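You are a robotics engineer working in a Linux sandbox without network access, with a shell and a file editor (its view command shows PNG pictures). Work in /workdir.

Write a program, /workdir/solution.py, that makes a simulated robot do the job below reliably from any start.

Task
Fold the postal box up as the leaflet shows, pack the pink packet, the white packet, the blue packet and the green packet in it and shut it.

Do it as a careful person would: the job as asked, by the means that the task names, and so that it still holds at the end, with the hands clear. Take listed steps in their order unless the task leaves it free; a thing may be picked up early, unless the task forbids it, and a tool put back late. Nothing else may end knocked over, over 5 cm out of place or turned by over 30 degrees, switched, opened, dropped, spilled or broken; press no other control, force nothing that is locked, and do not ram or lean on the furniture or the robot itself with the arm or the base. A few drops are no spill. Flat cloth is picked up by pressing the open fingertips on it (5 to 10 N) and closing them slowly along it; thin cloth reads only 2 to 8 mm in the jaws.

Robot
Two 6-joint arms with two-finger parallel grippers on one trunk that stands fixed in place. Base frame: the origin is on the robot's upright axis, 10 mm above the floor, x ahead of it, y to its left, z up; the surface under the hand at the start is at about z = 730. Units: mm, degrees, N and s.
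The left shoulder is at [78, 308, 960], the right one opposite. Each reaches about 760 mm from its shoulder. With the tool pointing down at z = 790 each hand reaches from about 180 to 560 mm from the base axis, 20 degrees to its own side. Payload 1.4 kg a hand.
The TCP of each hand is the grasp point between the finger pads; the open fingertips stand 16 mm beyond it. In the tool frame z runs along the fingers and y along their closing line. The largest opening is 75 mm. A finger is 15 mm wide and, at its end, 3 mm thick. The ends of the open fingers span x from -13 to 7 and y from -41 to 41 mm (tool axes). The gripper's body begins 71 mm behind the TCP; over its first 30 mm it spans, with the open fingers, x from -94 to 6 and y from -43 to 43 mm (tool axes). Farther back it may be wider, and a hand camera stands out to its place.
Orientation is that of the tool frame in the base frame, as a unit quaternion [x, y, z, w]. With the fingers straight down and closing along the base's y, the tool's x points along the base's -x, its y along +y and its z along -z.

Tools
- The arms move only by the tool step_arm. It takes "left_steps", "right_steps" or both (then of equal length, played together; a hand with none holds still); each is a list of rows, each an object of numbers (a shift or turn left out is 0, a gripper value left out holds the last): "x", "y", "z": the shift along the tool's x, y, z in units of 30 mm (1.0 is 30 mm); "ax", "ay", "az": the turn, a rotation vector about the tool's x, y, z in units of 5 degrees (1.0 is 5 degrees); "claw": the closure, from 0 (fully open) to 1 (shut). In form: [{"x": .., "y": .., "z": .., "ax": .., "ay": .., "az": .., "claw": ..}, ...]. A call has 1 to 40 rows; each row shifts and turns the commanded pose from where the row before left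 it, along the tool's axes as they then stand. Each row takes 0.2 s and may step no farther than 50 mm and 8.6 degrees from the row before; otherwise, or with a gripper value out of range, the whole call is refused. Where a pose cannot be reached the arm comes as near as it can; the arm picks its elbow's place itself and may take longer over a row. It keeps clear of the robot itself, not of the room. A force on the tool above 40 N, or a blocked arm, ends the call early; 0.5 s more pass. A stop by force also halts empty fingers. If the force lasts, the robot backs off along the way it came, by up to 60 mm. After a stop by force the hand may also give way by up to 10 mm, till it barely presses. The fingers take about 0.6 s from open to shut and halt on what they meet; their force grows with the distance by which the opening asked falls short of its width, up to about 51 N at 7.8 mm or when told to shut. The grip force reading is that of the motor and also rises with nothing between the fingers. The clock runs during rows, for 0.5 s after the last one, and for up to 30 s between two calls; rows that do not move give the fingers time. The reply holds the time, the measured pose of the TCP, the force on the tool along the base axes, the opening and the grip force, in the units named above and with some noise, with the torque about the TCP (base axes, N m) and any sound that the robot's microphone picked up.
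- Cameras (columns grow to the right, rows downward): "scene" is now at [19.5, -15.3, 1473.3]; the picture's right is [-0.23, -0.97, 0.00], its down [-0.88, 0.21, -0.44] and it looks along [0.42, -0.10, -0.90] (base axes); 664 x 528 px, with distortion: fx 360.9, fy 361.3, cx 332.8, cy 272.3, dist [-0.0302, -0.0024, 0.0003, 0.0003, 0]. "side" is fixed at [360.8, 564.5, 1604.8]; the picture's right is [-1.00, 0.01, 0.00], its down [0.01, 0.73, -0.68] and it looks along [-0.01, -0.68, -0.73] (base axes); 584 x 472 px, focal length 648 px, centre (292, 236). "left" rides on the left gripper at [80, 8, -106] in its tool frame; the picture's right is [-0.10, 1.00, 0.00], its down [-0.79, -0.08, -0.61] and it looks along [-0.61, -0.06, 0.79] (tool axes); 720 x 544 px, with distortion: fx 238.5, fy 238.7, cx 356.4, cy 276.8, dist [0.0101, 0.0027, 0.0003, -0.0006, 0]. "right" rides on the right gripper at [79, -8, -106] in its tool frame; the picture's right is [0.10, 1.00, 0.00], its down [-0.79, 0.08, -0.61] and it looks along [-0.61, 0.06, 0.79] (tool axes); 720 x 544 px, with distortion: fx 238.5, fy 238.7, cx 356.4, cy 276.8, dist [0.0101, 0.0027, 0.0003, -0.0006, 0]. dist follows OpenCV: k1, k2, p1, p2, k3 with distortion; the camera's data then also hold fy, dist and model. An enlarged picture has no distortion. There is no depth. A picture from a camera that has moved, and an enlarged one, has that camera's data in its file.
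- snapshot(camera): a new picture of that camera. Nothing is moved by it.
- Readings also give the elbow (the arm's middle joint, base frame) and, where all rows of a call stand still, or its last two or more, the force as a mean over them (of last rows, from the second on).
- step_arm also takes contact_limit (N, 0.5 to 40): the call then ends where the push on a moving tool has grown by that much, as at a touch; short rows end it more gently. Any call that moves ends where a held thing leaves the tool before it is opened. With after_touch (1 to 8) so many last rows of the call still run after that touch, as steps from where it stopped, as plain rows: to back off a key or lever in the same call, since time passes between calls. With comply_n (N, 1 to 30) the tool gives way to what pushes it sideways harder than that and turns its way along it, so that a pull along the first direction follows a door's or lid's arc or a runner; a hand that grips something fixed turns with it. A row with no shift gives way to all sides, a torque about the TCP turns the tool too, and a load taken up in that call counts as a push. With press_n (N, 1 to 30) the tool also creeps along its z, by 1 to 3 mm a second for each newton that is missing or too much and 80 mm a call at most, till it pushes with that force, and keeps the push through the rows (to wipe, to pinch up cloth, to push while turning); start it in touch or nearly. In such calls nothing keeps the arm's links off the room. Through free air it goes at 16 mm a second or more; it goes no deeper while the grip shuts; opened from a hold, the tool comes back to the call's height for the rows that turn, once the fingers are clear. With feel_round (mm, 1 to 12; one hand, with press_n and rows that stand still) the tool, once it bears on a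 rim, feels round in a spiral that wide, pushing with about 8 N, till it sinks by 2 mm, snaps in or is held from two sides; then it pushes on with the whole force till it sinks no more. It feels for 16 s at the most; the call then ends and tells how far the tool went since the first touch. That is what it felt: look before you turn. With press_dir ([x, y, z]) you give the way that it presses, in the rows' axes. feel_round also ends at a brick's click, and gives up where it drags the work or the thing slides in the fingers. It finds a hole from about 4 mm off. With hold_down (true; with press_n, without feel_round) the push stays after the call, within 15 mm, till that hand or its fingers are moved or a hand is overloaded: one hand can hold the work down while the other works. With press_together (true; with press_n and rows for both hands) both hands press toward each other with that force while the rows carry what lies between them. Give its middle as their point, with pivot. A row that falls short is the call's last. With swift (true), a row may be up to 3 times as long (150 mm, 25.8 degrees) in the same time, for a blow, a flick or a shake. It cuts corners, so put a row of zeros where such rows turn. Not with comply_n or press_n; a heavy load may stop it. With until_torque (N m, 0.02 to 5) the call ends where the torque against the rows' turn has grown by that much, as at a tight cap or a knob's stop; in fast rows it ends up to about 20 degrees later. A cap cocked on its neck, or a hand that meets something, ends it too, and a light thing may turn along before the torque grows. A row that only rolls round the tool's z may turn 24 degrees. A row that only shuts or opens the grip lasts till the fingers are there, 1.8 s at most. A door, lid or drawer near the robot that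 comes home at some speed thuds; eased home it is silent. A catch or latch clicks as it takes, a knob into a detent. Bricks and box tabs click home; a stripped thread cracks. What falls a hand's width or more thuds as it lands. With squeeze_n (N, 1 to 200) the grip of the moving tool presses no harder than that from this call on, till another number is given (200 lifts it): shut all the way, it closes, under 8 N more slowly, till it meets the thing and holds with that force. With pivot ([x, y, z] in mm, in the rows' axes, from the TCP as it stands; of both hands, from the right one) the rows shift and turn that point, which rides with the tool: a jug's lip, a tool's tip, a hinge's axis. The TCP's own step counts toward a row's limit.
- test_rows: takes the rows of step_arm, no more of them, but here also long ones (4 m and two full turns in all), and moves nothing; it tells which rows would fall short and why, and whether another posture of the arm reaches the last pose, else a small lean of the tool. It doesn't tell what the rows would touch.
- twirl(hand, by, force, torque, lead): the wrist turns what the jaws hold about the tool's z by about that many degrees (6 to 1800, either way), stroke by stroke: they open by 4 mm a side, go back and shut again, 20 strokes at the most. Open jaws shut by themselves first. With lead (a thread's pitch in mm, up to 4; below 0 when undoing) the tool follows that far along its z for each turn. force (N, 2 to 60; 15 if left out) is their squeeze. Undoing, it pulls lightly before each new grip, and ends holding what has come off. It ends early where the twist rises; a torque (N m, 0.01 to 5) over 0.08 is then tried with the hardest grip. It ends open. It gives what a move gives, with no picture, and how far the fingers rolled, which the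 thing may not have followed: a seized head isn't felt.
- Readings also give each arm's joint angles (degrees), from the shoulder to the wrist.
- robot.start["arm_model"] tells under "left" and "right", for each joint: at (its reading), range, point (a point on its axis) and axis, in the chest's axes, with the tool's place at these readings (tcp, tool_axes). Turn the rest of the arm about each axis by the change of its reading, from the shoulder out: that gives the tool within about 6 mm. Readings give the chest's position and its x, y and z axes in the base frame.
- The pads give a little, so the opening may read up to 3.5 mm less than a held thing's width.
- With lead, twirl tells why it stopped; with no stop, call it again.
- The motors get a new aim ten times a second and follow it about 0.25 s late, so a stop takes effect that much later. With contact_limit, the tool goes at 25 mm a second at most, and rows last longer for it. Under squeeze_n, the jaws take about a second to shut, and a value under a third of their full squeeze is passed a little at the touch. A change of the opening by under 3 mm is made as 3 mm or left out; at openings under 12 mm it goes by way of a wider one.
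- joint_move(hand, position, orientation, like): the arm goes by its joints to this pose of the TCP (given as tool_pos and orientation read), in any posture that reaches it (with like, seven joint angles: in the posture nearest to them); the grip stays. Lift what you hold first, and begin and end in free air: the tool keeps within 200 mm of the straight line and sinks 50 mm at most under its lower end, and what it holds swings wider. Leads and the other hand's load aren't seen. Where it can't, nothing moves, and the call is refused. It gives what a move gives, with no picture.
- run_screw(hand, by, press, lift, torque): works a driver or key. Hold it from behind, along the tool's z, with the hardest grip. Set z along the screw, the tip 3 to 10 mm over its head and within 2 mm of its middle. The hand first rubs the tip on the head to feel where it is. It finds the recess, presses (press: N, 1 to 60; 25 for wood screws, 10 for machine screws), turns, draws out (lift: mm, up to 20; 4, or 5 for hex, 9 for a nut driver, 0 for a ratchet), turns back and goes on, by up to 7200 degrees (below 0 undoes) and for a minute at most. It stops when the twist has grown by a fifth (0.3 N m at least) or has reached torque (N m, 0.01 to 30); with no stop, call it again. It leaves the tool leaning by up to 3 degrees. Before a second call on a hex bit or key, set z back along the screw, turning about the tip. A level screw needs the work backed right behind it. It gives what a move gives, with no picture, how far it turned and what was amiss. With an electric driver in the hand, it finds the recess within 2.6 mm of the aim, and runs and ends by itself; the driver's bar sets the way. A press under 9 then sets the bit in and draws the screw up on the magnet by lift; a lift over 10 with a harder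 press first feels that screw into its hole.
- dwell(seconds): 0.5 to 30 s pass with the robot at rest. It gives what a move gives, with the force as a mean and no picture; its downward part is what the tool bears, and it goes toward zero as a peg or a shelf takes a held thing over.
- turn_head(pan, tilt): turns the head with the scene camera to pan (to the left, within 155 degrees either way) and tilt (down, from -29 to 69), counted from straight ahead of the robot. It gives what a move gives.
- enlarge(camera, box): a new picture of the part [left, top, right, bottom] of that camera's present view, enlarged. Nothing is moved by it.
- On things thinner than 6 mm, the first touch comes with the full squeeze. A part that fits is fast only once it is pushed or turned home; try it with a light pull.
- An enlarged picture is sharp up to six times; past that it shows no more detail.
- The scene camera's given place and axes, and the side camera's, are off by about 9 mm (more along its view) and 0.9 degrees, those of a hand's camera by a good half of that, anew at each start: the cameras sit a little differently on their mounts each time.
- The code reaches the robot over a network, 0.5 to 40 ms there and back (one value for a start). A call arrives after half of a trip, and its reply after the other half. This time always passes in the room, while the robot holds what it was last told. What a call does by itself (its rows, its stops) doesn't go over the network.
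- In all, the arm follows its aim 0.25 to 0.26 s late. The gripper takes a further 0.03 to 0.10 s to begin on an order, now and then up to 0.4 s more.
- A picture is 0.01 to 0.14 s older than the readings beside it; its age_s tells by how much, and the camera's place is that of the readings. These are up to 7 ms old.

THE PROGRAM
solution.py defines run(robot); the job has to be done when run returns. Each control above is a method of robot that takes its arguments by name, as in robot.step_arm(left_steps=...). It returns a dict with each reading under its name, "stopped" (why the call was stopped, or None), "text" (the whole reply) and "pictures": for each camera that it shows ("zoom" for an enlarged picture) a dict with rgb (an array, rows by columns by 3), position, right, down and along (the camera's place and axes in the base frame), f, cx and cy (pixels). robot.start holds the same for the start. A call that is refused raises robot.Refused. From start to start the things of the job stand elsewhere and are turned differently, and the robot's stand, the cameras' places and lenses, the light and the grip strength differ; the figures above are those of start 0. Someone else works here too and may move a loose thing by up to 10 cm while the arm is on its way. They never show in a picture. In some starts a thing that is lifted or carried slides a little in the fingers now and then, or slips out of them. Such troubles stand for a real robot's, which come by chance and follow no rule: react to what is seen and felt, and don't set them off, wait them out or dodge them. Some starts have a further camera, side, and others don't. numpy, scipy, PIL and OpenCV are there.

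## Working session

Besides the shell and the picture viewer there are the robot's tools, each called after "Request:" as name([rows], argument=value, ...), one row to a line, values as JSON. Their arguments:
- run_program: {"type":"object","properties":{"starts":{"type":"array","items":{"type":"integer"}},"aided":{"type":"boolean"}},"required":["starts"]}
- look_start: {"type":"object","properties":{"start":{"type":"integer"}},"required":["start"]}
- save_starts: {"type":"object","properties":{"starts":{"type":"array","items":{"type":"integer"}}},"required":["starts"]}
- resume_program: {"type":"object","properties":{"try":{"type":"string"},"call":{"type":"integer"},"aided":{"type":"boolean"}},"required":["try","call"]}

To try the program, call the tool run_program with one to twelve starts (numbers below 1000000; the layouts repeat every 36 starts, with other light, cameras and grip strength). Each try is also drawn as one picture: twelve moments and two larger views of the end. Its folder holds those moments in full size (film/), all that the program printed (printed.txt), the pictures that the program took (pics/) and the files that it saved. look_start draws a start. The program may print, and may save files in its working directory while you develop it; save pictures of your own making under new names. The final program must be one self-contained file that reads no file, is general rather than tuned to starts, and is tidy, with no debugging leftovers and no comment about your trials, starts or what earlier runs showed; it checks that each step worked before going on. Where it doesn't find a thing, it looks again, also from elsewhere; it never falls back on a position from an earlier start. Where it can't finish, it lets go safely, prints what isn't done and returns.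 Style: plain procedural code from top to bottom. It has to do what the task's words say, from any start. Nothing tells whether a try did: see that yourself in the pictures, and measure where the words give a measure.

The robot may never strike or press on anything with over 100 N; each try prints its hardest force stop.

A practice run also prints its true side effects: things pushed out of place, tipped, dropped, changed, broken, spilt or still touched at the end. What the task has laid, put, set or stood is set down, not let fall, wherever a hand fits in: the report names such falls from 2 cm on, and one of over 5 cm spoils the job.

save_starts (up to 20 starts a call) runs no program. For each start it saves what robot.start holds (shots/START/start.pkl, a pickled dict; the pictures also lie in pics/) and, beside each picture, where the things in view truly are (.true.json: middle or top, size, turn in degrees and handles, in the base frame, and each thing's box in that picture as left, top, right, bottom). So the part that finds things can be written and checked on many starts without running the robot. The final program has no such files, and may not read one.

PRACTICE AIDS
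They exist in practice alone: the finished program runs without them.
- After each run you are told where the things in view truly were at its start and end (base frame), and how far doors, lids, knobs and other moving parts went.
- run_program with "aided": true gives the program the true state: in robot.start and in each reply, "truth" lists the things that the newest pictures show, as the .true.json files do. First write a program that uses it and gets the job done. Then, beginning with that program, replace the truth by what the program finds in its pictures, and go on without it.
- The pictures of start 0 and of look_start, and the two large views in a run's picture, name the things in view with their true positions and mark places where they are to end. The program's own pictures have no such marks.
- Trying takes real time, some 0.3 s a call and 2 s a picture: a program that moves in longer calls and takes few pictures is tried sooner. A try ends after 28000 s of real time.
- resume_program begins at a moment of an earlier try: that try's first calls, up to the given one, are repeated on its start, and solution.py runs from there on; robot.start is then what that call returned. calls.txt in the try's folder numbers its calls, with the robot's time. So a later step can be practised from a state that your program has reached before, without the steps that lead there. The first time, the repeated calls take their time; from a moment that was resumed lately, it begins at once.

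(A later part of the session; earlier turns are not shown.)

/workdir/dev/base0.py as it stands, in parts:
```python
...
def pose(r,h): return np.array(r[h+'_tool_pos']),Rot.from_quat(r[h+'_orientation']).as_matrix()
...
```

```bash
mkdir -p /workdir/src && cd /workdir/src && cat > a_geometry.py <<'E'
import cv2
import numpy as np
from scipy.optimize import least_squares
from scipy.spatial.transform import Rotation

inv = np.linalg.inv
norm = np.linalg.norm

# What the program knows at present: readings, calibration, the box and its surroundings.
S = {}


# ---------------------------------------------------------------- rigid transforms

def turn(axis, degrees):
    """4x4 turn(s) about coordinate axis 0, 1 or 2."""
    a = np.radians(degrees)
    m = np.tile(np.eye(4), np.shape(a) + (1, 1))
    i, j = (axis + 1) % 3, (axis + 2) % 3
    m[..., i, i] = m[..., j, j] = np.cos(a)
    m[..., j, i] = np.sin(a)
    m[..., i, j] = -np.sin(a)
    return m


def shift(*xyz):
    """4x4 shift(s), from three numbers or an array of vectors."""
    v = np.asarray(xyz if len(xyz) == 3 else xyz[0], float)
    m = np.tile(np.eye(4), v.shape[:-1] + (1, 1))
    m[..., :3, 3] = v
    return m


def motion(x):
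    """4x4 from a shift and a rotation vector in degrees."""
    m = shift(x[:3])
    m[:3, :3] = cv2.Rodrigues(np.radians(np.asarray(x[3:6], float)))[0]
    return m


def unmotion(m):
    return np.r_[m[:3, 3], np.degrees(Rotation.from_matrix(m[:3, :3]).as_rotvec())]


def carry(m, points):
    return np.asarray(points, float) @ m[:3, :3].T + m[:3, 3]


def unit(v):
    v = np.asarray(v, float)
    return v / (norm(v, axis=-1, keepdims=True) + 1e-9)


def flat_pose(x, y, yaw):
    return shift(x, y, 0) @ turn(2, yaw)


def flat_numbers(m):
    return np.array([m[0, 3], m[1, 3], np.degrees(np.arctan2(m[1, 0], m[0, 0]))])


def between(a, b, step, turn_step=6.0):
    """Poses along the straight line from a (left out) to b."""
    spin = unmotion(inv(a) @ b)[3:]
    way = b[:3, 3] - a[:3, 3]
    n = int(max(norm(way) / step, norm(spin) / turn_step)) + 1
    return [shift(way * k / n) @ a @ motion(np.r_[0, 0, 0, spin * k / n]) for k in range(1, n + 1)]


# ---------------------------------------------------------------- the arms

SIDE = {"left": 1, "right": -1}
OTHER = {"left": "right", "right": "left"}
JOINT_LOW = np.array([-148, -88, 2, -88, 2, -118.0])
JOINT_HIGH = np.array([173, 118, 175, 88, 178, 118.0])
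TOOL = shift(166.3, 0, -44) @ turn(1, 90)
TIP = shift(0, 0, 16)


def arm_frames(hand, q):
    """Frames of the six links and of the TCP, counted from the arm's foot."""
    s = SIDE[hand]
    q = np.asarray(q, float)
    frames = [turn(2, -s * q[..., 0])]
    for link in (shift(20, 0, 0) @ turn(1, q[..., 1]),
                 shift(0, 0, 264) @ turn(1, q[..., 2] - 90),
                 shift(245, 0, 60) @ turn(1, q[..., 3]),
                 shift(74, 0, 0) @ turn(2, s * (q[..., 4] - 90)),
                 turn(0, -s * q[..., 5]), TOOL):
        frames.append(frames[-1] @ link)
    return frames


def arm_joints(hand, tcp):
    """Joint angles for TCP pose(s) counted from the arm's foot; NaN where out of reach."""
    s = SIDE[hand]
    wrist = tcp @ inv(TOOL)
    x, y, z = np.moveaxis(wrist[..., :3, 3], -1, 0)
    swing = np.degrees(np.arctan2(y, x))
    m = turn(2, -swing) @ wrist
    yaw = np.arcsin(np.clip(m[..., 1, 0], -1, 1))
    pitch = np.arctan2(-m[..., 2, 0], m[..., 0, 0])
    roll = np.arctan2(-m[..., 1, 2], m[..., 1, 1])
    out = np.hypot(x, y) - 20 - 74 * np.cos(pitch)
    up = z + 74 * np.sin(pitch)
    fore = np.hypot(245, 60)
    c = (out ** 2 + up ** 2 - 264 ** 2 - fore ** 2) / (2 * 264 * fore)
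    bend = np.arccos(np.where(np.abs(c) < 1, c, np.nan))
    shoulder = np.degrees(np.arctan2(out, up) - np.arctan2(fore * np.sin(bend), 264 + fore * c))
    elbow = np.degrees(bend + np.arctan2(60, 245))
    return np.stack([-s * swing, shoulder, elbow, np.degrees(pitch) - shoulder - elbow + 90,
                     90 + s * np.degrees(yaw), -s * np.degrees(roll)], -1)


def foot(hand):
    return shift(60, 300 * SIDE[hand], 960)


def weight_torques(hand, q):
    """Rough torque (N m) of the arm's own weight on each joint."""
    f = arm_frames(hand, q)
    masses = [(1, 1.3, (0, 0, 132)), (2, 1.0, (122, 0, 30)), (3, 0.45, (74, 0, 0)),
              (4, 0.35, (10, 0, 0)), (5, 0.6, (75, 0, -10))]
    torques = np.zeros(np.shape(q))
    for link, mass, centre in masses:
        at = f[link] @ np.r_[centre, 1]
        for j in range(1, min(link, 4) + 1):
            axis = f[j][..., :3, 1] if j < 4 else SIDE[hand] * f[j][..., :3, 2]
            lever = at[..., :3] - f[j][..., :3, 3]
            torques[..., j] += 0.00981 * mass * (axis[..., 1] * lever[..., 0] - axis[..., 0] * lever[..., 1])
    return torques


# An arm's calibration: its foot (6), joint offsets (6), sag per N m (6), camera mount (6).
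CAL_MEAN = np.r_[np.zeros(12), 0, 0.05, 0.04, 0.35, 0.9, 0, np.zeros(6)]
CAL_SPREAD = np.r_[12, 12, 15, 1, 1, 1.5, 0.01, 1, 1, 2.5, 2.5, 3,
                   0.001, 0.02, 0.03, 0.2, 0.5, 0.001, 3, 3, 6, 0.4, 0.4, 0.4]


def true_foot(hand, cal):
    return shift(0, 0, -S["table_z"]) @ foot(hand) @ motion(cal[:6])


def true_frames(hand, q, cal=None):
    """Link and TCP frames in the table frame, for joint readings q."""
    cal = S["cal"][hand] if cal is None else cal
    base = true_foot(hand, cal)
    return [base @ f for f in arm_frames(hand, q + cal[6:12] + cal[12:18] * weight_torques(hand, q))]


def tip_pose(hand, q=None):
    """Pose of the point midway between the fingertips, in the table frame."""
    return true_frames(hand, S["q"][hand] if q is None else q)[-1] @ TIP


def tip_joints(hand, tip):
    """Joint readings at which the fingertips truly have the given pose(s)."""
    cal = S["cal"][hand]
    q = arm_joints(hand, inv(true_foot(hand, cal)) @ np.asarray(tip) @ inv(TIP)) - cal[6:12]
    return q - cal[12:18] * weight_torques(hand, q)


def joint_room(q):
    """Degrees left to the nearest joint limit (a stretched elbow counts as one)."""
    low = JOINT_LOW + [0, 0, 20, 0, 15, 0]
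    high = JOINT_HIGH - [0, 0, 0, 0, 15, 0]
    return np.nan_to_num(np.minimum(q - low, high - q), nan=-99).min(-1)
E
cat > b_box.py <<'E'
# ---------------------------------------------------------------- the box

# Box frame: origin under the middle of the floor, x to the front wall, y to the right side, z up.
CARD = 3.0


def mirrored(half):
    return half + [(x, -y) for x, y in half[::-1]]


def list_panels():
    """name: (parent, point on the crease, way from the crease outward, outline in the flat blank)."""
    panels = {
        "floor": (None, None, None, mirrored([(91.6, 106.5), (-91.6, 106.5)])),
        "front": ("floor", (91.6, 0), (1, 0), mirrored([(139.6, 108), (91.6, 108)])),
        "top": ("front", (139.6, 0), (1, 0), mirrored([(146.4, 103.6), (139.6, 104)])),
        "inner": ("top", (146.4, 0), (1, 0), mirrored([(192.6, 41.5), (195.5, 43), (195.5, 75), (192.6, 76.5),
                                                       (192.6, 100.8), (146.4, 103.6)])),
        "back": ("floor", (-91.6, 0), (-1, 0), mirrored([(-91.6, 106.5), (-139.6, 106.5)])),
        "lid": ("back", (-139.6, 0), (-1, 0), mirrored([(-139.6, 102.5), (-312.5, 102.5)])),
        "flap": ("lid", (-312.5, 0), (-1, 0), mirrored([(-312.5, 97.4), (-352.3, 85.4)])),
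    }
    for s, name in ((1, "right "), (-1, "left ")):
        for part, parent, crease, way, outline in (
                ("side", "floor", (0, 106.5), (0, 1),
                 [(88.2, 106.5), (88.2, 154.5), (-88.2, 154.5), (-88.2, 106.5)]),
                ("front ear", name + "side", (88.2, 131), (1, 0),
                 [(88.2, 110), (148.2, 110), (148.2, 142.5), (128.4, 152.5), (88.2, 152.5)]),
                ("back ear", name + "side", (-88.2, 131), (-1, 0),
                 [(-88.2, 152.5), (-123.4, 152.5), (-143.5, 142.5), (-143.5, 110), (-88.2, 110)]),
                ("wing", "lid", (-226, 102.1), (0, 1),
                 [(-145, 102.5), (-146.8, 109.3), (-155.7, 121.3), (-170.7, 132.2), (-189.5, 142),
                  (-290.3, 142), (-305.8, 102.5)])):
            panels[name + part] = (parent, (crease[0], s * crease[1]), (way[0], s * way[1]),
                                   [(x, s * y) for x, y in outline][::s])
    return panels


PANELS = list_panels()


def crease_turn(name, degrees):
    _, (x, y), (dx, dy), _ = PANELS[name]
    spin = turn(0, dy * np.asarray(degrees)) if dy else turn(1, -dx * np.asarray(degrees))
    return shift(x, y, CARD / 2) @ spin @ shift(-x, -y, -CARD / 2)


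def panel_poses(box, folds):
    """For each panel, the transform from the flat blank to where the panel now is."""
    poses = {"floor": box}
    for name, (parent, _, _, _) in PANELS.items():
        if parent:
            poses[name] = poses[parent] @ crease_turn(name, folds.get(name, 0.0))
    return poses


def in_blank(point):
    return any(cv2.pointPolygonTest(np.float32(p[3]), (float(point[0]), float(point[1])), False) >= 0
               for p in PANELS.values())


def list_rim():
    """Points along the flat blank's outer rim, with their outward normals."""
    points, normals = [], []
    for _, _, _, outline in PANELS.values():
        corners = np.array(outline, float)
        for a, b in zip(corners, np.roll(corners, -1, 0)):
            length, way = norm(b - a), unit(b - a)
            out = np.array([way[1], -way[0]])
            for t in np.linspace(3, length - 3, int(length / 4)) if length > 9 else []:
                p = a + way * t
                if not any(in_blank(p + out * d) for d in (1, 4, 8)):
                    points.append([*p, CARD])
                    normals.append([*out, 0])
    return np.array(points), np.array(normals)


RIM, RIM_OUT = list_rim()
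E
cat > c_camera.py <<'E'
# ---------------------------------------------------------------- pictures

def stated_pose(picture):
    """The camera's pose in the base frame, as the robot states it."""
    m = shift(picture["position"])
    axes = np.array([picture["right"], picture["down"], picture["along"]]).T
    m[:3, :3] = Rotation.from_matrix(axes).as_matrix()
    return m


def to_pixels(picture, points):
    """Pixels of points that are given in the camera's frame."""
    z = np.maximum(points[..., 2], 1)
    x, y = points[..., 0] / z, points[..., 1] / z
    if picture.get("dist") is not None:
        k1, k2, p1, p2, k3 = picture["dist"]
        r = np.minimum(x * x + y * y, 4)
        g = 1 + k1 * r + k2 * r * r + k3 * r ** 3
        x, y = (x * g + 2 * p1 * x * y + p2 * (r + 2 * x * x), y * g + p1 * (r + 2 * y * y) + 2 * p2 * x * y)
    return np.stack([picture["cx"] + picture["f"] * x, picture["cy"] + picture.get("fy", picture["f"]) * y], -1) - 0.5


def sample(image, pixels):
    """Image values at pixel positions of any shape; zero outside the image."""
    xy = np.clip(pixels, -1e4, 1e4).astype(np.float32)
    grid = xy.reshape(-1, xy.shape[-2], 2)
    values = cv2.remap(image, grid[..., 0], grid[..., 1], cv2.INTER_LINEAR)
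    return values.reshape(xy.shape[:-1] + image.shape[2:])


def colour_maps(picture):
    """How much card each pixel holds, and masks of card and of table."""
    rgb = cv2.GaussianBlur(picture["rgb"].astype(np.float32), (0, 0), 0.8) + 2
    red = np.log(rgb[..., 0] / rgb[..., 1])
    yellow = np.log(rgb[..., 1] / rgb[..., 2])
    table = (red < -0.17) & (rgb[..., 1] > 20)
    card = (red > 0.1) & (yellow > 0.15) & (rgb[..., 0] > 25)
    table_red = np.exp(np.median(red[table])) if table.any() else 0.7
    return rgb[..., 0] - table_red * rgb[..., 1], card.astype(np.float32), table.astype(np.float32)


def trace_rim(picture, maps, view, reach):
    """Where card meets table, near where view (blank to camera) puts the flat blank's rim."""
    amount, card, table = maps
    points = carry(view, RIM)
    at = to_pixels(picture, points)
    along = to_pixels(picture, carry(view, RIM + np.cross([0, 0, 1], RIM_OUT))) - at
    out = unit(along[:, ::-1] * [1, -1])
    out *= np.sign(((to_pixels(picture, carry(view, RIM + RIM_OUT)) - at) * out).sum(1))[:, None]
    thick = np.maximum(((to_pixels(picture, carry(view, RIM - [0, 0, CARD])) - at) * out).sum(1), 0)
    steps = np.arange(-reach, reach + 0.1, 0.5)
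    n = out[:, None]
    line = at[:, None] + steps[:, None] * n
    drop = sample(amount, line - 0.75 * n) - sample(amount, line + 0.75 * n)
    fits = (sample(card, line - 2.5 * n) > 0.9) & (sample(table, line + (3 + thick[:, None, None]) * n) > 0.9)
    score = drop * fits * (1 - 0.5 * np.abs(steps) / reach)
    i = np.arange(len(at))
    j = np.clip(score.argmax(1), 1, len(steps) - 2)
    for _ in range(2):
        j = np.clip(j + (drop[i, j + 1] > drop[i, j]) - (drop[i, j - 1] > drop[i, j]).astype(int), 1, len(steps) - 2)
    peak = (drop[i, j + 1] - drop[i, j - 1]) / (2 * drop[i, j] - drop[i, j + 1] - drop[i, j - 1] + 1e-6)
    found = at + (steps[j] + 0.25 * np.clip(peak, -1, 1))[:, None] * out
    good = (score[i, j] > 1.5) & (points[:, 2] > 20)
    return RIM[good], found[good], out[good]


def rim_errors(picture, view, traced):
    points, found, out = traced
    return ((to_pixels(picture, carry(view, points)) - found) * out).sum(1)


def fit_rim(picture, view, reaches=(40, 30, 20, 12, 8, 5, 4)):
    """Refine view (blank to camera); also gives the rim points that agree with it."""
    maps = colour_maps(picture)
    for reach in reaches:
        traced = trace_rim(picture, maps, view, reach)
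        fit = least_squares(lambda x: np.r_[rim_errors(picture, motion(x) @ view, traced), x * reach / 40],
                            np.zeros(6), loss="cauchy", f_scale=reach / 8, max_nfev=15)
        view = motion(fit.x) @ view
    agree = np.abs(rim_errors(picture, view, traced)) < 0.7
    return view, tuple(part[agree] for part in traced)


def hand_camera(hand, q, cal=None):
    """True pose of a hand's camera in the table frame."""
    cal = S["cal"][hand] if cal is None else cal
    return true_frames(hand, q, cal)[-1] @ S["mount"][hand] @ motion(cal[18:24])


def fit_arm(hand, sights):
    """Calibrate an arm from (joint readings, picture, traced rim, box pose) of several views."""
    qs = np.array([sight[0] for sight in sights])

    def errors(x):
        cameras = inv(hand_camera(hand, qs + np.c_[x[24:] * 0.12, np.zeros((len(qs), 5))],
                                  CAL_MEAN + CAL_SPREAD * x[:24]))
        return np.concatenate([rim_errors(picture, camera @ box, traced) / 0.6
                               for camera, (_, picture, traced, box) in zip(cameras, sights)] + [x])

    fit = least_squares(errors, np.r_[(S["cal"][hand] - CAL_MEAN) / CAL_SPREAD, np.zeros(len(qs))], method="lm")
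    S["cal"][hand] = CAL_MEAN + CAL_SPREAD * fit.x[:24]
    return 0.6 * np.sqrt(np.mean(fit.fun[:-len(fit.x)] ** 2))
E
cat > d_move.py <<'E'
# ---------------------------------------------------------------- moving

def read_tcp(reply, hand):
    m = shift(reply[hand + "_tool_pos"])
    m[:3, :3] = Rotation.from_quat(reply[hand + "_orientation"]).as_matrix()
    return m


def take_readings(reply):
    """Note joint angles (sharpened by the finer position reading) and openings."""
    S["reply"] = reply
    for hand in SIDE:
        q = np.delete(reply[hand + "_joint angles"], 2)
        places = (foot(hand) @ arm_frames(hand, q + np.vstack([np.zeros(6), 0.01 * np.eye(6)]))[-1])[:, :3, 3]
        slope = (places[1:] - places[0]).T / 0.01
        miss = reply[hand + "_tool_pos"] - places[0]
        S["q"][hand] = q + slope.T @ np.linalg.solve(slope @ slope.T + 2 * np.eye(3), miss)
        S["width"][hand] = reply[hand + "_width"]


def step_row(a, b):
    x = unmotion(inv(a) @ b) / [30, 30, 30, 5, 5, 5]
    return dict(zip(("x", "y", "z", "ax", "ay", "az"), map(float, x)))


def play(paths, **options):
    """Send each hand along its list of joint aims, one row each. False if the call was stopped."""
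    rows = {}
    for hand, path in paths.items():
        poses = [S["aim"][hand]]
        for tcp in foot(hand) @ arm_frames(hand, path)[-1]:
            poses += between(poses[-1], tcp, 45, 8)
        rows[hand] = [step_row(a, b) for a, b in zip(poses, poses[1:])]
        S["aim"][hand] = poses[-1]
    count = max(map(len, rows.values()))
    for first in range(0, count, 40):
        steps = {hand + "_steps": (r + [{}] * (count - len(r)))[first:first + 40] for hand, r in rows.items()}
        reply = S["robot"].step_arm(**steps, **options)
        take_readings(reply)
        if reply["stopped"]:
            log("STOPPED", reply["stopped"], reply["text"][:300])
            for hand in rows:
                S["aim"][hand] = read_tcp(reply, hand)
            return False
    return True


def aimed_joints(hand):
    return arm_joints(hand, inv(foot(hand)) @ S["aim"][hand])


def aimed_tip(hand):
    return tip_pose(hand, aimed_joints(hand))


def slide(hand, tips, step=10.0, **options):
    """Move the fingertips' aim in straight lines through the given poses, step mm a row."""
    poses = [aimed_tip(hand)]
    for tip in np.reshape(tips, (-1, 4, 4)):
        poses += between(poses[-1], tip, step)
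    path = tip_joints(hand, poses[1:])
    path = path[np.isfinite(path).all(1)]
    return len(path) > 0 and play({hand: np.clip(path, JOINT_LOW + 0.5, JOINT_HIGH - 0.5)}, **options)


def settle(hand, tip, tolerance=1.0, tries=4, axes=(1, 1, 1), limit=15.0):
    """Move the aim beyond tip (by limit at most) until the soft joints have brought the fingertips there."""
    for _ in range(tries):
        miss = (tip[:3, 3] - tip_pose(hand)[:3, 3]) * axes
        if norm(miss) < tolerance:
            break
        lead = aimed_tip(hand)[:3, 3] + 0.9 * miss - tip[:3, 3]
        slide(hand, shift(lead * min(1, limit / (norm(lead) + 1e-9))) @ tip)
    return norm((tip[:3, 3] - tip_pose(hand)[:3, 3]) * axes)


def set_jaws(hand, width, **options):
    row = {"claw": float(np.clip(1 - width / 75, 0, 1))}
    take_readings(S["robot"].step_arm(**{hand + "_steps": [row, {}]}, **options))
E
cat > ../dev/harness.py <<'E'
# dev harness: loads src/*.py into one namespace, logs calls, checkpoints state
import glob,pickle,os,sys,time,copy
import numpy as np
np.set_printoptions(precision=1,suppress=True,linewidth=200)
for _f in sorted(glob.glob('/workdir/src/[a-z]_*.py')): exec(compile(open(_f).read(),_f,'exec'))
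_out=[None]
def log(*a):
    a=[round(float(x),1) if isinstance(x,(float,np.floating)) else x for x in a]
    if _out[0]: print(f"[{S['robot'].n}]",*a,file=_out[0],flush=True)
    else: print(*a)
class Log:
    def __init__(s,robot,n=0):
        s.r=robot;s.start=robot.start;s.Refused=robot.Refused;s.n=n;s.truth=robot.start.get('truth')
        s.f=open('log.pkl','wb');pickle.dump((n,'start',{},robot.start),s.f)
    def __getattr__(s,n):
        def f(**k):
            s.n+=1
            r=getattr(s.r,n)(**k);pickle.dump((s.n,n,k,r),s.f);s.f.flush();s.truth=r.get('truth')
            for l in r['text'].split('\n'):
                if 'sound' in l or 'click' in l or 'heard' in l or 'short' in l: log('TEXT',l)
            return r
        return f
def readlog(p):
    out=[]
    with open(rundir(p)+'/log.pkl','rb') as f:
        while True:
            try: out.append(pickle.load(f))
            except EOFError: return out
def rundir(p): return glob.glob(f'/workdir/runs/{int(p):03d}_*')[0]
def checkpoint(name):
    pickle.dump((S['robot'].n,{k:v for k,v in S.items() if k!='robot'}),open(f'ck_{name}.pkl','wb'));log('CHECKPOINT',name)
def load(run,name):
    n,st=pickle.load(open(f'{rundir(run)}/ck_{name}.pkl','rb'));S.update(st);return n
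def begin(robot,run=None,name=None):
    _out[0]=open('o.txt','w')
    n=load(run,name) if run else 0
    S['robot']=Log(robot,n)
    return S['robot']
NAMES={'front wall':'front','wall top':'top','inner wall':'inner','back wall':'back','lid flap':'flap','left lid wing':'left wing','right lid wing':'right wing'}
def truefolds(things):
    return {NAMES.get(t['name'][11:],t['name'][11:]):t['now'] for t in things if 'now' in t and t['name'].startswith('postal box')}
def truebox(things):
    t=[t for t in things if t['name']=='postal box']
    return (t[0]['centre'],t[0]['yaw']-90,t[0]['tilt']) if t else None
def zoom(at,half=110):
    pic=S['scene_picture'];x,y=to_pixels(pic,carry(inv(S['scene']),at)).astype(int).tolist()
    return S['robot'].enlarge(camera='scene',box=[x-half,y-int(half*.79),x+half,y+int(half*.79)])
def tell(msg='',cam=None):
    r=S['robot'].snapshot(camera=cam) if cam else zoom(carry(S['box'],[-30,0,40]),130)
    log(msg,truebox(r['truth']),{k:v for k,v in truefolds(r['truth']).items() if abs(v)>.6})
    return r
E
cat > ../dev/mont.py <<'E'
import sys,glob,cv2,numpy as np
run=sys.argv[1];pat=sys.argv[2] if len(sys.argv)>2 else '*';sel=sys.argv[3] if len(sys.argv)>3 else ':'
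cols=int(sys.argv[4]) if len(sys.argv)>4 else 3;W=int(sys.argv[5]) if len(sys.argv)>5 else 500
d=sorted(glob.glob('/workdir/runs/*'),key=lambda x:int(x.split('/')[-1].split('_')[0]))[-1] if run=='last' else glob.glob(f'/workdir/runs/{int(run):03d}_*')[0]
f=sorted(sum([glob.glob(f'{d}/pics/*{p}.png') for p in pat.split(',')],[]),key=lambda x:int(x.split('/')[-1].split('_')[0]))
f=eval(f'f[{sel}]') if ':' in sel else [f[int(i)] for i in sel.split(',')]
ims=[]
for x in f:
    im=cv2.resize(cv2.imread(x),(W,int(W*.79)),interpolation=cv2.INTER_AREA);im=(255*(im/255.)**.65).astype('u1')
    cv2.putText(im,x.split('/')[-1][:-4],(4,16),0,.5,(0,255,255),1);ims.append(im)
while len(ims)%cols: ims.append(ims[0]*0)
cv2.imwrite('/workdir/dev/a.png',np.vstack([np.hstack(ims[i:i+cols]) for i in range(0,len(ims),cols)]));print(d,len(f))
E
cat > ../dev/o <<'E'
#!/bin/bash
d=$(ls -dv /workdir/runs/* | tail -1); echo $d; cat $d/o.txt
E
chmod +x ../dev/o
cat > ../solution.py <<'E'
exec(open('/workdir/dev/harness.py').read())
DOWN=turn(1,180)
def run(robot):
    robot=begin(robot);r=robot.start
    S.update(q={},width={},aim={h:read_tcp(r,h) for h in SIDE},cal={h:CAL_MEAN.copy() for h in SIDE})
    take_readings(r)
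    S['mount']={h:inv(read_tcp(r,h))@stated_pose(r['pictures'][h]) for h in SIDE}
    c,yaw,_=truebox(r['truth']);S['table_z']=c[2]-1.5;S['box']=B=flat_pose(c[0],c[1],yaw)
    park=np.array([-45,10,80,80,90,0.])
    def jm(h,q):
        a=aimed_joints(h);n=int(np.abs(q-a).max()/6)+1
        play({h:np.linspace(a,q,n+1)[1:]})
    for h in SIDE: jm(h,park);set_jaws(h,0)
    robot.turn_head(pan=0,tilt=62)
    pic=S['scene_picture']=robot.snapshot(camera='scene')['pictures']['scene']
    view,tr=fit_rim(pic,inv(shift(0,0,-S['table_z'])@stated_pose(pic))@B);S['scene']=B@inv(view)
    pic=zoom(carry(B,[-80,0,0]),160)['pictures']['zoom']
    view,tr=fit_rim(pic,view,(6,4,3));S['scene']=B@inv(view)
    rng=np.random.default_rng(1);c=B[:3,3]
    for h in SIDE:
        s=SIDE[h];sights=[]
        while len(sights)<10:
            az=np.degrees(np.arctan2(c[1]-300*s,c[0]-60))
            R=turn(2,az)@turn(1,rng.uniform(-50,25))@turn(0,rng.uniform(-40,40))@turn(2,rng.uniform(-100,100))@DOWN
            d=carry(R,[-.3,0,.95])
            if d[2]>-.6: continue
            p=c+[rng.uniform(-120,120),rng.uniform(-150,150),0]-d*rng.uniform(200,330)-carry(R,[80,0,-122])
            q=tip_joints(h,shift(p)@R)
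            if joint_room(q)<5 or p[2]<60 or p[0]<260: continue
            if tip_pose(h,np.linspace(aimed_joints(h),q,20))[:,2,3].min()<40: continue
            jm(h,q);take_readings(robot.dwell(seconds=.5))
            pic=robot.snapshot(camera=h)['pictures'][h]
            C=hand_camera(h,S['q'][h])
            view,tr=fit_rim(pic,inv(C)@B)
            sights.append((S['q'][h],pic,tr,B))
            t=tip_pose(h)
            log(h,len(tr[0]),(B@inv(view)@inv(C)@t)[:3,3]-t[:3,3],round(fit_arm(h,sights),3)*100)
        log(S['cal'][h].round(2).tolist())
        jm(h,park)
    checkpoint('cal')
    # press test on the table and on the card
    h='left'
    for tilt in (0,):
        T=B@shift(0,30,12)@inv(turn(2,yaw))@turn(2,-40)@turn(1,-20)@DOWN
        slide(h,[shift(0,0,100)@T,T],30);log(settle(h,T))
        for dz in (3,6,9,12,15,18,24,30,36,36,36,24,12,0):
            slide(h,shift(0,0,-dz)@T)
            log(dz,(inv(B)@tip_pose(h))[:3,3],S['q'][h]-aimed_joints(h),S['reply'][h+'_ft_force'],len(robot.truth))
E
```

```text
(no output)
```

Request:
run_program(starts=[25], aided=true)

```text
start 25: the program ran to its end; ended at 124 s after 85 calls; force stops 0; side effects: post box is still touched; picture: runs/007_start25/film.png
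truly, at the start (base frame, mm): postal box middle [399.0, -1.0, 736.0], turned 151.0 degrees; packet middle [579.0, 335.0, 748.0], turned -2.0 degrees; postal box inside top [398.0, -2.0, 738.0], turned 151.0 degrees; packet middle [517.0, 255.0, 744.0], turned 3.0 degrees; packet middle [587.0, 162.0, 745.0], turned -153.0 degrees; packet middle [694.0, 255.0, 749.0], turned -61.0 degrees; postal box back wall middle [344.0, -103.0, 736.0], turned to -0.0 degrees (shut 90.0, open 0.0); postal box right back ear middle [229.0, -40.0, 736.0], turned to 0.0 degrees (shut 90.0, open 0.0); postal box lid middle [291.0, -200.0, 736.0], turned to 0.0 degrees (shut 90.0, open 0.0); postal box right side middle [284.0, 61.0, 736.0], turned to 0.0 degrees (shut 90.0, open 0.0); postal box right lid wing middle [183.0, -145.0, 736.0], turned to 0.0 degrees (shut 90.0, open 0.0); postal box left back ear middle [459.0, -164.0, 736.0], turned to 0.0 degrees (shut 90.0, open 0.0); postal box left side middle [514.0, -63.0, 736.0], turned to 0.0 degrees (shut 90.0, open 0.0); postal box right front ear middle [340.0, 165.0, 736.0], turned to -0.0 degrees (shut 90.0, open 0.0); postal box left lid wing middle [395.0, -260.0, 736.0], turned to 0.0 degrees (shut 90.0, open 0.0); postal box front wall middle [454.0, 101.0, 736.0], turned to -0.0 degrees (shut 90.0, open 0.0)
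truly, at the end (base frame, mm): postal box middle [399.0, -1.0, 736.0], turned 152.0 degrees; packet middle [579.0, 335.0, 748.0], turned -2.0 degrees; postal box inside top [398.0, -3.0, 738.0], turned 152.0 degrees; packet middle [517.0, 255.0, 744.0], turned 3.0 degrees; packet middle [587.0, 162.0, 745.0], turned -153.0 degrees; packet middle [694.0, 255.0, 749.0], turned -61.0 degrees; postal box right side middle [284.0, 61.0, 736.0], turned to 0.0 degrees (shut 90.0, open 0.0); postal box front wall middle [454.0, 101.0, 736.0], turned to 0.0 degrees (shut 90.0, open 0.0); postal box back wall middle [344.0, -103.0, 736.0], turned to -0.0 degrees (shut 90.0, open 0.0); postal box wall top middle [467.0, 125.0, 736.0], turned to -0.0 degrees (shut 90.0, open 0.0); postal box right front ear middle [340.0, 164.0, 736.0], turned to 0.0 degrees (shut 90.0, open 0.0); postal box right back ear middle [229.0, -40.0, 736.0], turned to 0.0 degrees (shut 90.0, open 0.0); postal box left side middle [514.0, -63.0, 736.0], turned to 0.0 degrees (shut 90.0, open 0.0); postal box inner wall middle [480.0, 148.0, 736.0], turned to -0.0 degrees (shut 90.0, open 0.0); postal box left front ear middle [570.0, 40.0, 736.0], turned to 0.0 degrees (shut 90.0, open 0.0); postal box left back ear middle [459.0, -165.0, 736.0], turned to 0.0 degrees (shut 90.0, open 0.0)
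truly, parts that move: postal box back wall turns from 90 (shut) to 0 (open) degrees: -0 at the start, -0 to -0 on the way, -0 at the end; postal box right back ear turns from 90 (shut) to 0 (open) degrees: 0 at the start, 0 to 0 on the way, 0 at the end; postal box lid turns from 90 (shut) to 0 (open) degrees: 0 at the start, 0 to 0 on the way, 0 at the end; postal box right side turns from 90 (shut) to 0 (open) degrees: 0 at the start, 0 to 0 on the way, 0 at the end; postal box right lid wing turns from 90 (shut) to 0 (open) degrees: 0 at the start, 0 to 0 on the way, 0 at the end; postal box left back ear turns from 90 (shut) to 0 (open) degrees: 0 at the start, 0 to 0 on the way, 0 at the end; postal box left side turns from 90 (shut) to 0 (open) degrees: 0 at the start, 0 to 0 on the way, 0 at the end; postal box right front ear turns from 90 (shut) to 0 (open) degrees: -0 at the start, -0 to -0 on the way, 0 at the end
```

```bash
cd /workdir; dev/o
```

```text
/workdir/runs/007_start25
[10] left 327 [  3.4  -7.4 -10.6] 12.2
[13] left 177 [1.  0.6 0.6] 12.6
[16] left 315 [ 2.7 -3.   5.1] 13.0
[19] left 223 [1.  2.3 0.8] 14.2
[22] left 197 [0.5 0.8 0.5] 15.4
[25] left 131 [ 1.6  0.5 -0. ] 18.0
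[28] left 203 [ 1.5  1.1 -0.2] 21.4
[31] left 217 [-1.1 -0.8 -0.8] 22.8
[34] left 259 [-3.4  0.2  0.8] 33.7
[37] left 213 [-0.9 -1.  -0.5] 33.1
[37] [-5.94, 3.86, -1.06, -0.19, -1.2, -0.81, 0.0, 0.04, 0.91, -2.58, 0.81, 1.49, 0.0, 0.08, -0.11, 0.68, 1.53, 0.0, -0.92, 0.63, 8.77, 0.59, 0.11, 0.1]
[41] right 163 [9.9 1.6 3.1] 14.5
[44] right 117 [0.8 3.5 0.6] 13.8
[47] right 236 [-1.   1.6 -1.3] 14.4
[50] right 159 [-1.6  2.9 -0.3] 15.0
[53] right 145 [-0.6 -0.1 -0.6] 16.0
[56] right 215 [-0.   1.5  0.3] 17.1
[57] TEXT right hand out of reach, approached as far as the arm can: row 12 (row 12: the arm would meet the robot's body; short by 8.0 mm and 3.0 degrees)
[59] right 183 [1.6 0.4 1.7] 21.1
[62] right 229 [-1.9  0.6 -0.2] 22.6
[65] right 281 [-1.3  0.9 -0.2] 23.5
[68] right 237 [-1.4  1.3  0. ] 24.9
[68] [-3.53, 6.79, -3.03, -0.18, -0.83, -0.83, -0.0, -0.5, -0.32, -0.55, -0.78, -4.43, 0.0, 0.06, 0.19, 0.55, 0.91, 0.0, -0.64, 3.65, 4.43, -0.11, -0.31, -0.32]
[69] CHECKPOINT cal
[71] 0.8
[72] 3 [ 0.3 30.3 13.5] [ 0.  -0.7  0.1  0.5  0.2  0.3] [-3.6, 3.8, 0.6] 16
[73] 6 [ 0.3 31.1 10.1] [ 0.  -0.7  0.   0.8  0.2  0.3] [-1.9, 1.8, 1.2] 16
[74] 9 [ 0.4 31.2  5.7] [ 0.  -0.4 -0.1  0.8  0.2  0.3] [-2.3, 3.2, 2.2] 16
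[75] 12 [ 0.6 30.9  3.8] [-0.  -0.5 -0.2  1.   0.2  0.3] [-0.9, 1.3, 2.3] 16
[76] 15 [ 0.7 30.9  3.5] [-0.  -0.9 -0.2  1.4  0.2  0.3] [-2.0, 2.4, 4.6] 16
[77] 18 [ 0.7 31.   3.4] [-0.  -1.4 -0.3  1.9  0.2  0.3] [-1.9, 2.9, 5.7] 16
[78] 24 [ 1.4 30.8  3.1] [-0.1 -2.2 -0.4  2.9  0.2  0.3] [-4.6, 4.0, 9.5] 16
[79] 30 [ 0.9 30.8  2.9] [-0.1 -3.  -0.5  3.9  0.2  0.4] [-4.3, 5.3, 12.8] 16
[80] 36 [ 1.3 30.7  2.6] [-0.1 -3.9 -0.5  4.8  0.2  0.4] [-8.8, 6.7, 16.1] 16
[81] 36 [ 0.9 30.8  2.7] [-0.1 -3.9 -0.6  4.8  0.2  0.4] [-5.8, 7.1, 15.8] 16
[82] 36 [ 0.9 30.8  2.7] [-0.1 -3.9 -0.5  4.8  0.2  0.4] [-7.0, 5.9, 15.6] 16
[83] 24 [ 0.9 30.8  3.2] [-0.1 -2.2 -0.5  2.9  0.2  0.4] [-3.4, 3.8, 10.7] 16
[84] 12 [ 1.4 30.8  3.8] [-0.1 -0.5 -0.2  1.   0.2  0.3] [0.3, 0.1, 4.2] 16
[85] 0 [ 1.6 31.   4.3] [-0.1  1.1  0.2 -1.   0.2  0.3] [1.1, -1.5, -1.6] 16
```

```bash
cd /workdir; cat >> dev/harness.py <<'E'
DOWN=turn(1,180)
def ori(heading,lean,side=0,roll=0):
    # box frame; fingers lean toward heading by lean; roll 0: camera side faces heading
    return turn(2,heading)@turn(1,-lean)@turn(0,side)@turn(0,180)@turn(2,roll)
def at(p,R): return S['box']@shift(np.array(p,float))@R
def here(h): return (inv(S['box'])@tip_pose(h))[:3,3]
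def jm(h,q):
    if np.shape(q)==(4,4): q=tip_joints(h,q)
    assert joint_room(q)>-8,q
    a=aimed_joints(h);n=int(np.abs(q-a).max()/6)+1
    play({h:np.linspace(a,q,n+1)[1:]})
def st(h,m=''): log(m,h,'tip',here(h),'aim',(inv(S['box'])@aimed_tip(h))[:3,3],'F',S['box'][:3,:3].T@S['reply'][h+'_ft_force'],S['width'][h])
PARK=np.array([-45,10,80,80,90,0.])
E
cat > solution.py <<'E'
exec(open('/workdir/dev/harness.py').read())
def run(robot):
    robot=begin(robot,7,'cal')
    set_jaws('right',50)
    R=ori(0,25,0,180)
    jm('right',at((-30,0,80),R));slide('right',at((-30,0,-18),R));st('right','hold')
    h='left'
    for lean,roll in ((40,180),(40,90),(20,90),(0,90),(-15,90),(20,180),(0,180)):
        R=ori(-90,lean,0,roll)
        if joint_room(tip_joints(h,at((30,168,0),R)))<0: R=ori(-90,lean,0,-roll)
        log('TEST',lean,roll,tip_joints(h,at((30,168,0),R)))
        if joint_room(tip_joints(h,at((30,168,0),R)))<0: continue
        jm(h,at((30,168,50),R));slide(h,at((30,168,-6),R));st(h,'down')
        slide(h,at((30,135,-4),R),4);st(h,'in')
        slide(h,at((30,135,18),R),3);st(h,'up');tell(cam='left')
        slide(h,[at((30,185,20),R),at((30,185,50),R)]);r=tell('after')
        if truefolds(r['truth'])['right side']>1:
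            R=ori(-90,0,0,180)
            jm(h,at((30,145,50),R));slide(h,[at((30,145,-10),R),at((30,145,50),R)]);tell('flattened')
E
```

```text
(no output)
```

Request:
resume_program(try="007_start25", call=69, aided=true)

```text
start 25: the program ran to its end; ended at 192 s after 52 calls; force stops 0; side effects: post box is still touched; picture: runs/008_start25/film.png
truly, at the start (base frame, mm): postal box middle [399.0, -1.0, 736.0], turned 151.0 degrees; packet middle [579.0, 335.0, 748.0], turned -2.0 degrees; postal box inside top [398.0, -2.0, 738.0], turned 151.0 degrees; packet middle [517.0, 255.0, 744.0], turned 3.0 degrees; packet middle [587.0, 162.0, 745.0], turned -153.0 degrees; packet middle [694.0, 255.0, 749.0], turned -61.0 degrees; postal box back wall middle [344.0, -103.0, 736.0], turned to -0.0 degrees (shut 90.0, open 0.0); postal box right back ear middle [229.0, -40.0, 736.0], turned to 0.0 degrees (shut 90.0, open 0.0); postal box lid middle [291.0, -200.0, 736.0], turned to 0.0 degrees (shut 90.0, open 0.0); postal box right side middle [284.0, 61.0, 736.0], turned to 0.0 degrees (shut 90.0, open 0.0); postal box right lid wing middle [183.0, -145.0, 736.0], turned to 0.0 degrees (shut 90.0, open 0.0); postal box left back ear middle [459.0, -164.0, 736.0], turned to 0.0 degrees (shut 90.0, open 0.0); postal box left side middle [514.0, -63.0, 736.0], turned to 0.0 degrees (shut 90.0, open 0.0); postal box right front ear middle [340.0, 165.0, 736.0], turned to -0.0 degrees (shut 90.0, open 0.0); postal box left lid wing middle [395.0, -260.0, 736.0], turned to 0.0 degrees (shut 90.0, open 0.0); postal box front wall middle [454.0, 101.0, 736.0], turned to -0.0 degrees (shut 90.0, open 0.0)
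truly, at the end (base frame, mm): postal box middle [403.0, 3.0, 736.0], turned 151.0 degrees; packet middle [579.0, 335.0, 748.0], turned -2.0 degrees; postal box inside top [403.0, 1.0, 738.0], turned 151.0 degrees; packet middle [517.0, 255.0, 744.0], turned 3.0 degrees; packet middle [588.0, 162.0, 745.0], turned -153.0 degrees; packet middle [694.0, 255.0, 749.0], turned -61.0 degrees; postal box back wall middle [348.0, -99.0, 736.0], turned to 0.0 degrees (shut 90.0, open 0.0); postal box left side middle [518.0, -60.0, 736.0], turned to 0.0 degrees (shut 90.0, open 0.0); postal box right front ear middle [345.0, 168.0, 736.0], turned to -0.0 degrees (shut 90.0, open 0.0); postal box left back ear middle [463.0, -161.0, 736.0], turned to 0.0 degrees (shut 90.0, open 0.0); postal box right side middle [289.0, 65.0, 736.0], turned to 0.0 degrees (shut 90.0, open 0.0); postal box right back ear middle [234.0, -36.0, 736.0], turned to 0.0 degrees (shut 90.0, open 0.0); postal box front wall middle [459.0, 105.0, 736.0], turned to -0.0 degrees (shut 90.0, open 0.0); postal box lid middle [295.0, -196.0, 736.0], turned to -0.0 degrees (shut 90.0, open 0.0); postal box wall top middle [472.0, 129.0, 736.0], turned to -0.0 degrees (shut 90.0, open 0.0); postal box left front ear middle [574.0, 44.0, 736.0], turned to -0.0 degrees (shut 90.0, open 0.0)
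truly, parts that move: postal box back wall turns from 90 (shut) to 0 (open) degrees: -0 at the start, -0 to -0 on the way, 0 at the end; postal box right back ear turns from 90 (shut) to 0 (open) degrees: 0 at the start, 0 to 0 on the way, 0 at the end; postal box lid turns from 90 (shut) to 0 (open) degrees: 0 at the start, 0 to 0 on the way, -0 at the end; postal box right side turns from 90 (shut) to 0 (open) degrees: 0 at the start, 0 to 0 on the way, 0 at the end; postal box right lid wing turns from 90 (shut) to 0 (open) degrees: 0 at the start, 0 to 0 on the way, 0 at the end; postal box left back ear turns from 90 (shut) to 0 (open) degrees: 0 at the start, 0 to 0 on the way, 0 at the end; postal box left side turns from 90 (shut) to 0 (open) degrees: 0 at the start, 0 to 0 on the way, 0 at the end; postal box right front ear turns from 90 (shut) to 0 (open) degrees: -0 at the start, -0 to -0 on the way, -0 at the end
```

```bash
cd /workdir; dev/o; python3 dev/mont.py last left,zoom 0:8 4 450
```

```text
/workdir/runs/008_start25
[72] hold right tip [-34.3  -6.4   4.2] aim [-30.2   0.1 -18.1] F [-3.6  0.5 12.8] 49.5
[72] TEST 40 180 [ 47.7  20.7 160.8 -37.8 101.1  14.2]
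[73] TEXT left hand out of reach, approached as far as the arm can: row 16 (row 16: the arm would meet the robot's body; short by 26.0 mm and 5.0 degrees)
[74] TEXT left hand out of reach, approached as far as the arm can: row 1 (row 1: the arm would meet the robot's body; short by 9.0 mm and 0.0 degrees)
[74] down left tip [ 73.7 135.5  63.7] aim [ 30. 168.  -6.] F [-0.2 -3.2  0.1] 0.0
[75] in left tip [ 80.7 108.9  64.2] aim [ 30. 135.  -4.] F [-0.8  3.5  1.5] 0.0
[76] up left tip [ 81.  110.3  80.1] aim [ 30. 135.  18.] F [-0.1  2.5 -2.7] 0.0
[77]  ([401.0, 1.0, 736.0], 61.0, 0) {}
[79] after ([402.0, 1.0, 736.0], 61.0, 0) {}
[79] TEST 40 90 [ 37.3  34.4 170.  -62.3  94.5  95.9]
[81] down left tip [ 76.4 137.4  66.6] aim [ 30. 168.  -6.] F [-1.2  0.   3.2] 0.0
[82] in left tip [ 81.3 110.6  61.8] aim [ 30. 135.  -4.] F [-0.8  2.3  0.6] 0.0
[83] up left tip [ 81.3 109.4  80.9] aim [ 30. 135.  18.] F [-1.2  0.  -3.5] 0.0
[84]  ([402.0, 1.0, 736.0], 61.0, 0) {}
[86] after ([402.0, 1.0, 736.0], 61.0, 0) {}
[86] TEST 20 90 [ 34.9  18.9 153.3  -9.8  90.9  95. ]
[88] down left tip [ 78.4 136.5  68.2] aim [ 30. 168.  -6.] F [-0.9  1.1  3.5] 0.0
[89] in left tip [ 81.1 108.5  64.8] aim [ 30. 135.  -4.] F [-1.7  2.2  2.1] 0.0
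[90] up left tip [ 81.4 109.   78.6] aim [ 30. 135.  18.] F [-0.6 -0.1 -2.9] 0.0
[91]  ([402.0, 2.0, 736.0], 61.0, 0) {}
[93] after ([402.0, 2.0, 736.0], 61.0, 0) {}
[93] TEST 0 90 [ 33.4  26.7 131.5  24.3  88.6  93.7]
[95] down left tip [ 76.7 137.4  66.9] aim [ 30. 168.  -6.] F [-0.9  2.3  2.2] 0.0
[96] in left tip [ 81.3 108.2  64.2] aim [ 30. 135.  -4.] F [-0.2  3.5  0.5] 0.0
[97] up left tip [ 81.5 110.6  78.6] aim [ 30. 135.  18.] F [-1.3 -0.1 -1.5] 0.0
[98]  ([403.0, 2.0, 736.0], 61.0, 0) {}
[100] after ([403.0, 2.0, 736.0], 61.0, 0) {}
[100] TEST -15 90 [ 32.7  37.7 113.8  46.1  87.4  92.7]
[102] down left tip [ 77.4 137.4  67.4] aim [ 30. 168.  -6.] F [-0.7 -0.3  1.2] 0.0
[103] in left tip [ 80.9 108.5  65.8] aim [ 30. 135.  -4.] F [-0.1  4.3  1.4] 0.0
[104] up left tip [ 81.  110.4  77.9] aim [ 30. 135.  18.] F [-0.8  0.1 -1.9] 0.0
[105]  ([403.0, 2.0, 736.0], 61.0, 0) {}
[107] after ([403.0, 2.0, 736.0], 61.0, 0) {}
[107] TEST 20 180 [ 43.2  21.3 141.    0.6  93.6  12.9]
[109] down left tip [ 74.8 139.2  68.5] aim [ 30. 168.  -6.] F [ 0.3 -2.4  1.7] 0.0
[110] in left tip [ 79.4 108.9  64.7] aim [ 30. 135.  -4.] F [-0.3  4.4  0.5] 0.0
[111] up left tip [ 79.3 111.2  77.2] aim [ 30. 135.  18.] F [-0.   1.5 -2.1] 0.0
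[112]  ([403.0, 3.0, 736.0], 61.0, 0) {}
[114] after ([403.0, 3.0, 736.0], 61.0, 0) {}
[114] TEST 0 180 [ 40.3  33.8 118.2  30.5  88.5  10.6]
[116] down left tip [ 76.6 138.8  67.3] aim [ 30. 168.  -6.] F [-0.3  0.4  1.2] 0.0
[117] in left tip [ 81.7 108.6  64.7] aim [ 30. 135.  -4.] F [-1.4  4.8  1. ] 0.0
[118] up left tip [ 81.4 111.9  74.8] aim [ 30. 135.  18.] F [-0.2  0.2 -2.1] 0.0
[119]  ([403.0, 3.0, 736.0], 61.0, 0) {}
[121] after ([403.0, 3.0, 736.0], 61.0, 0) {}
/workdir/runs/008_start25 8
```

View /workdir/dev/a.png

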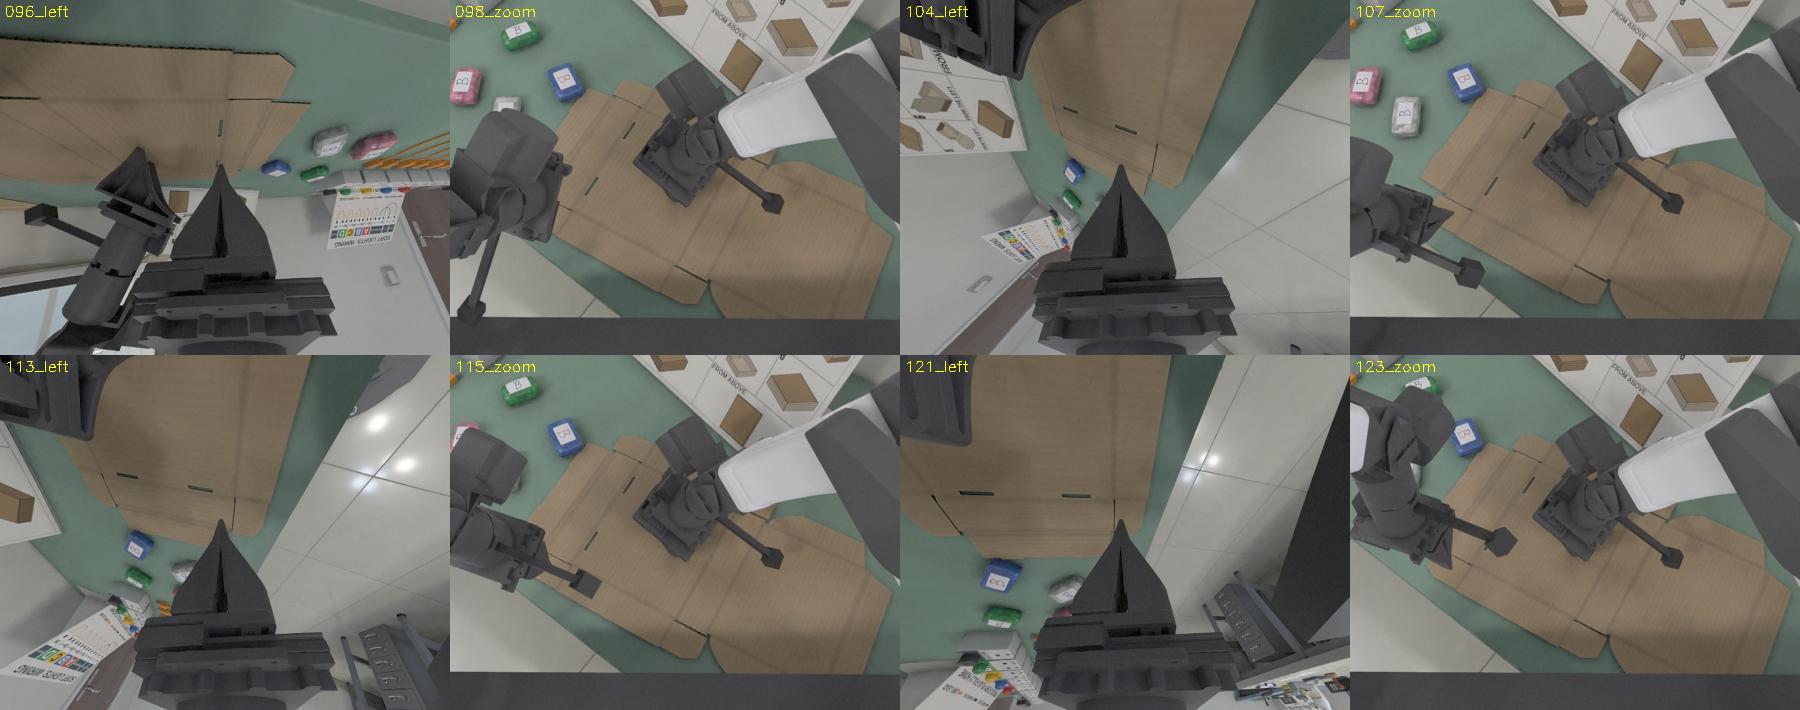

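```bash
cd /workdir; sed -i 's/        if reply\["stopped"\]:/        if reply["stopped"] or "out of reach" in reply["text"]:/; s/log("STOPPED", reply\["stopped"\], reply\["text"\]\[:300\])/log("STOPPED", reply["stopped"])/' src/d_move.py
sed -i 's/((40,180),(40,90),(20,90),(0,90),(-15,90),(20,180),(0,180))/((20,90),(0,90),(-15,90),(15,180),(0,180),(30,90))/; s/at((30,/at((70,/g; s/set_jaws(.right.,50)/set_jaws("right",70)/' solution.py
```

```text
(no output)
```

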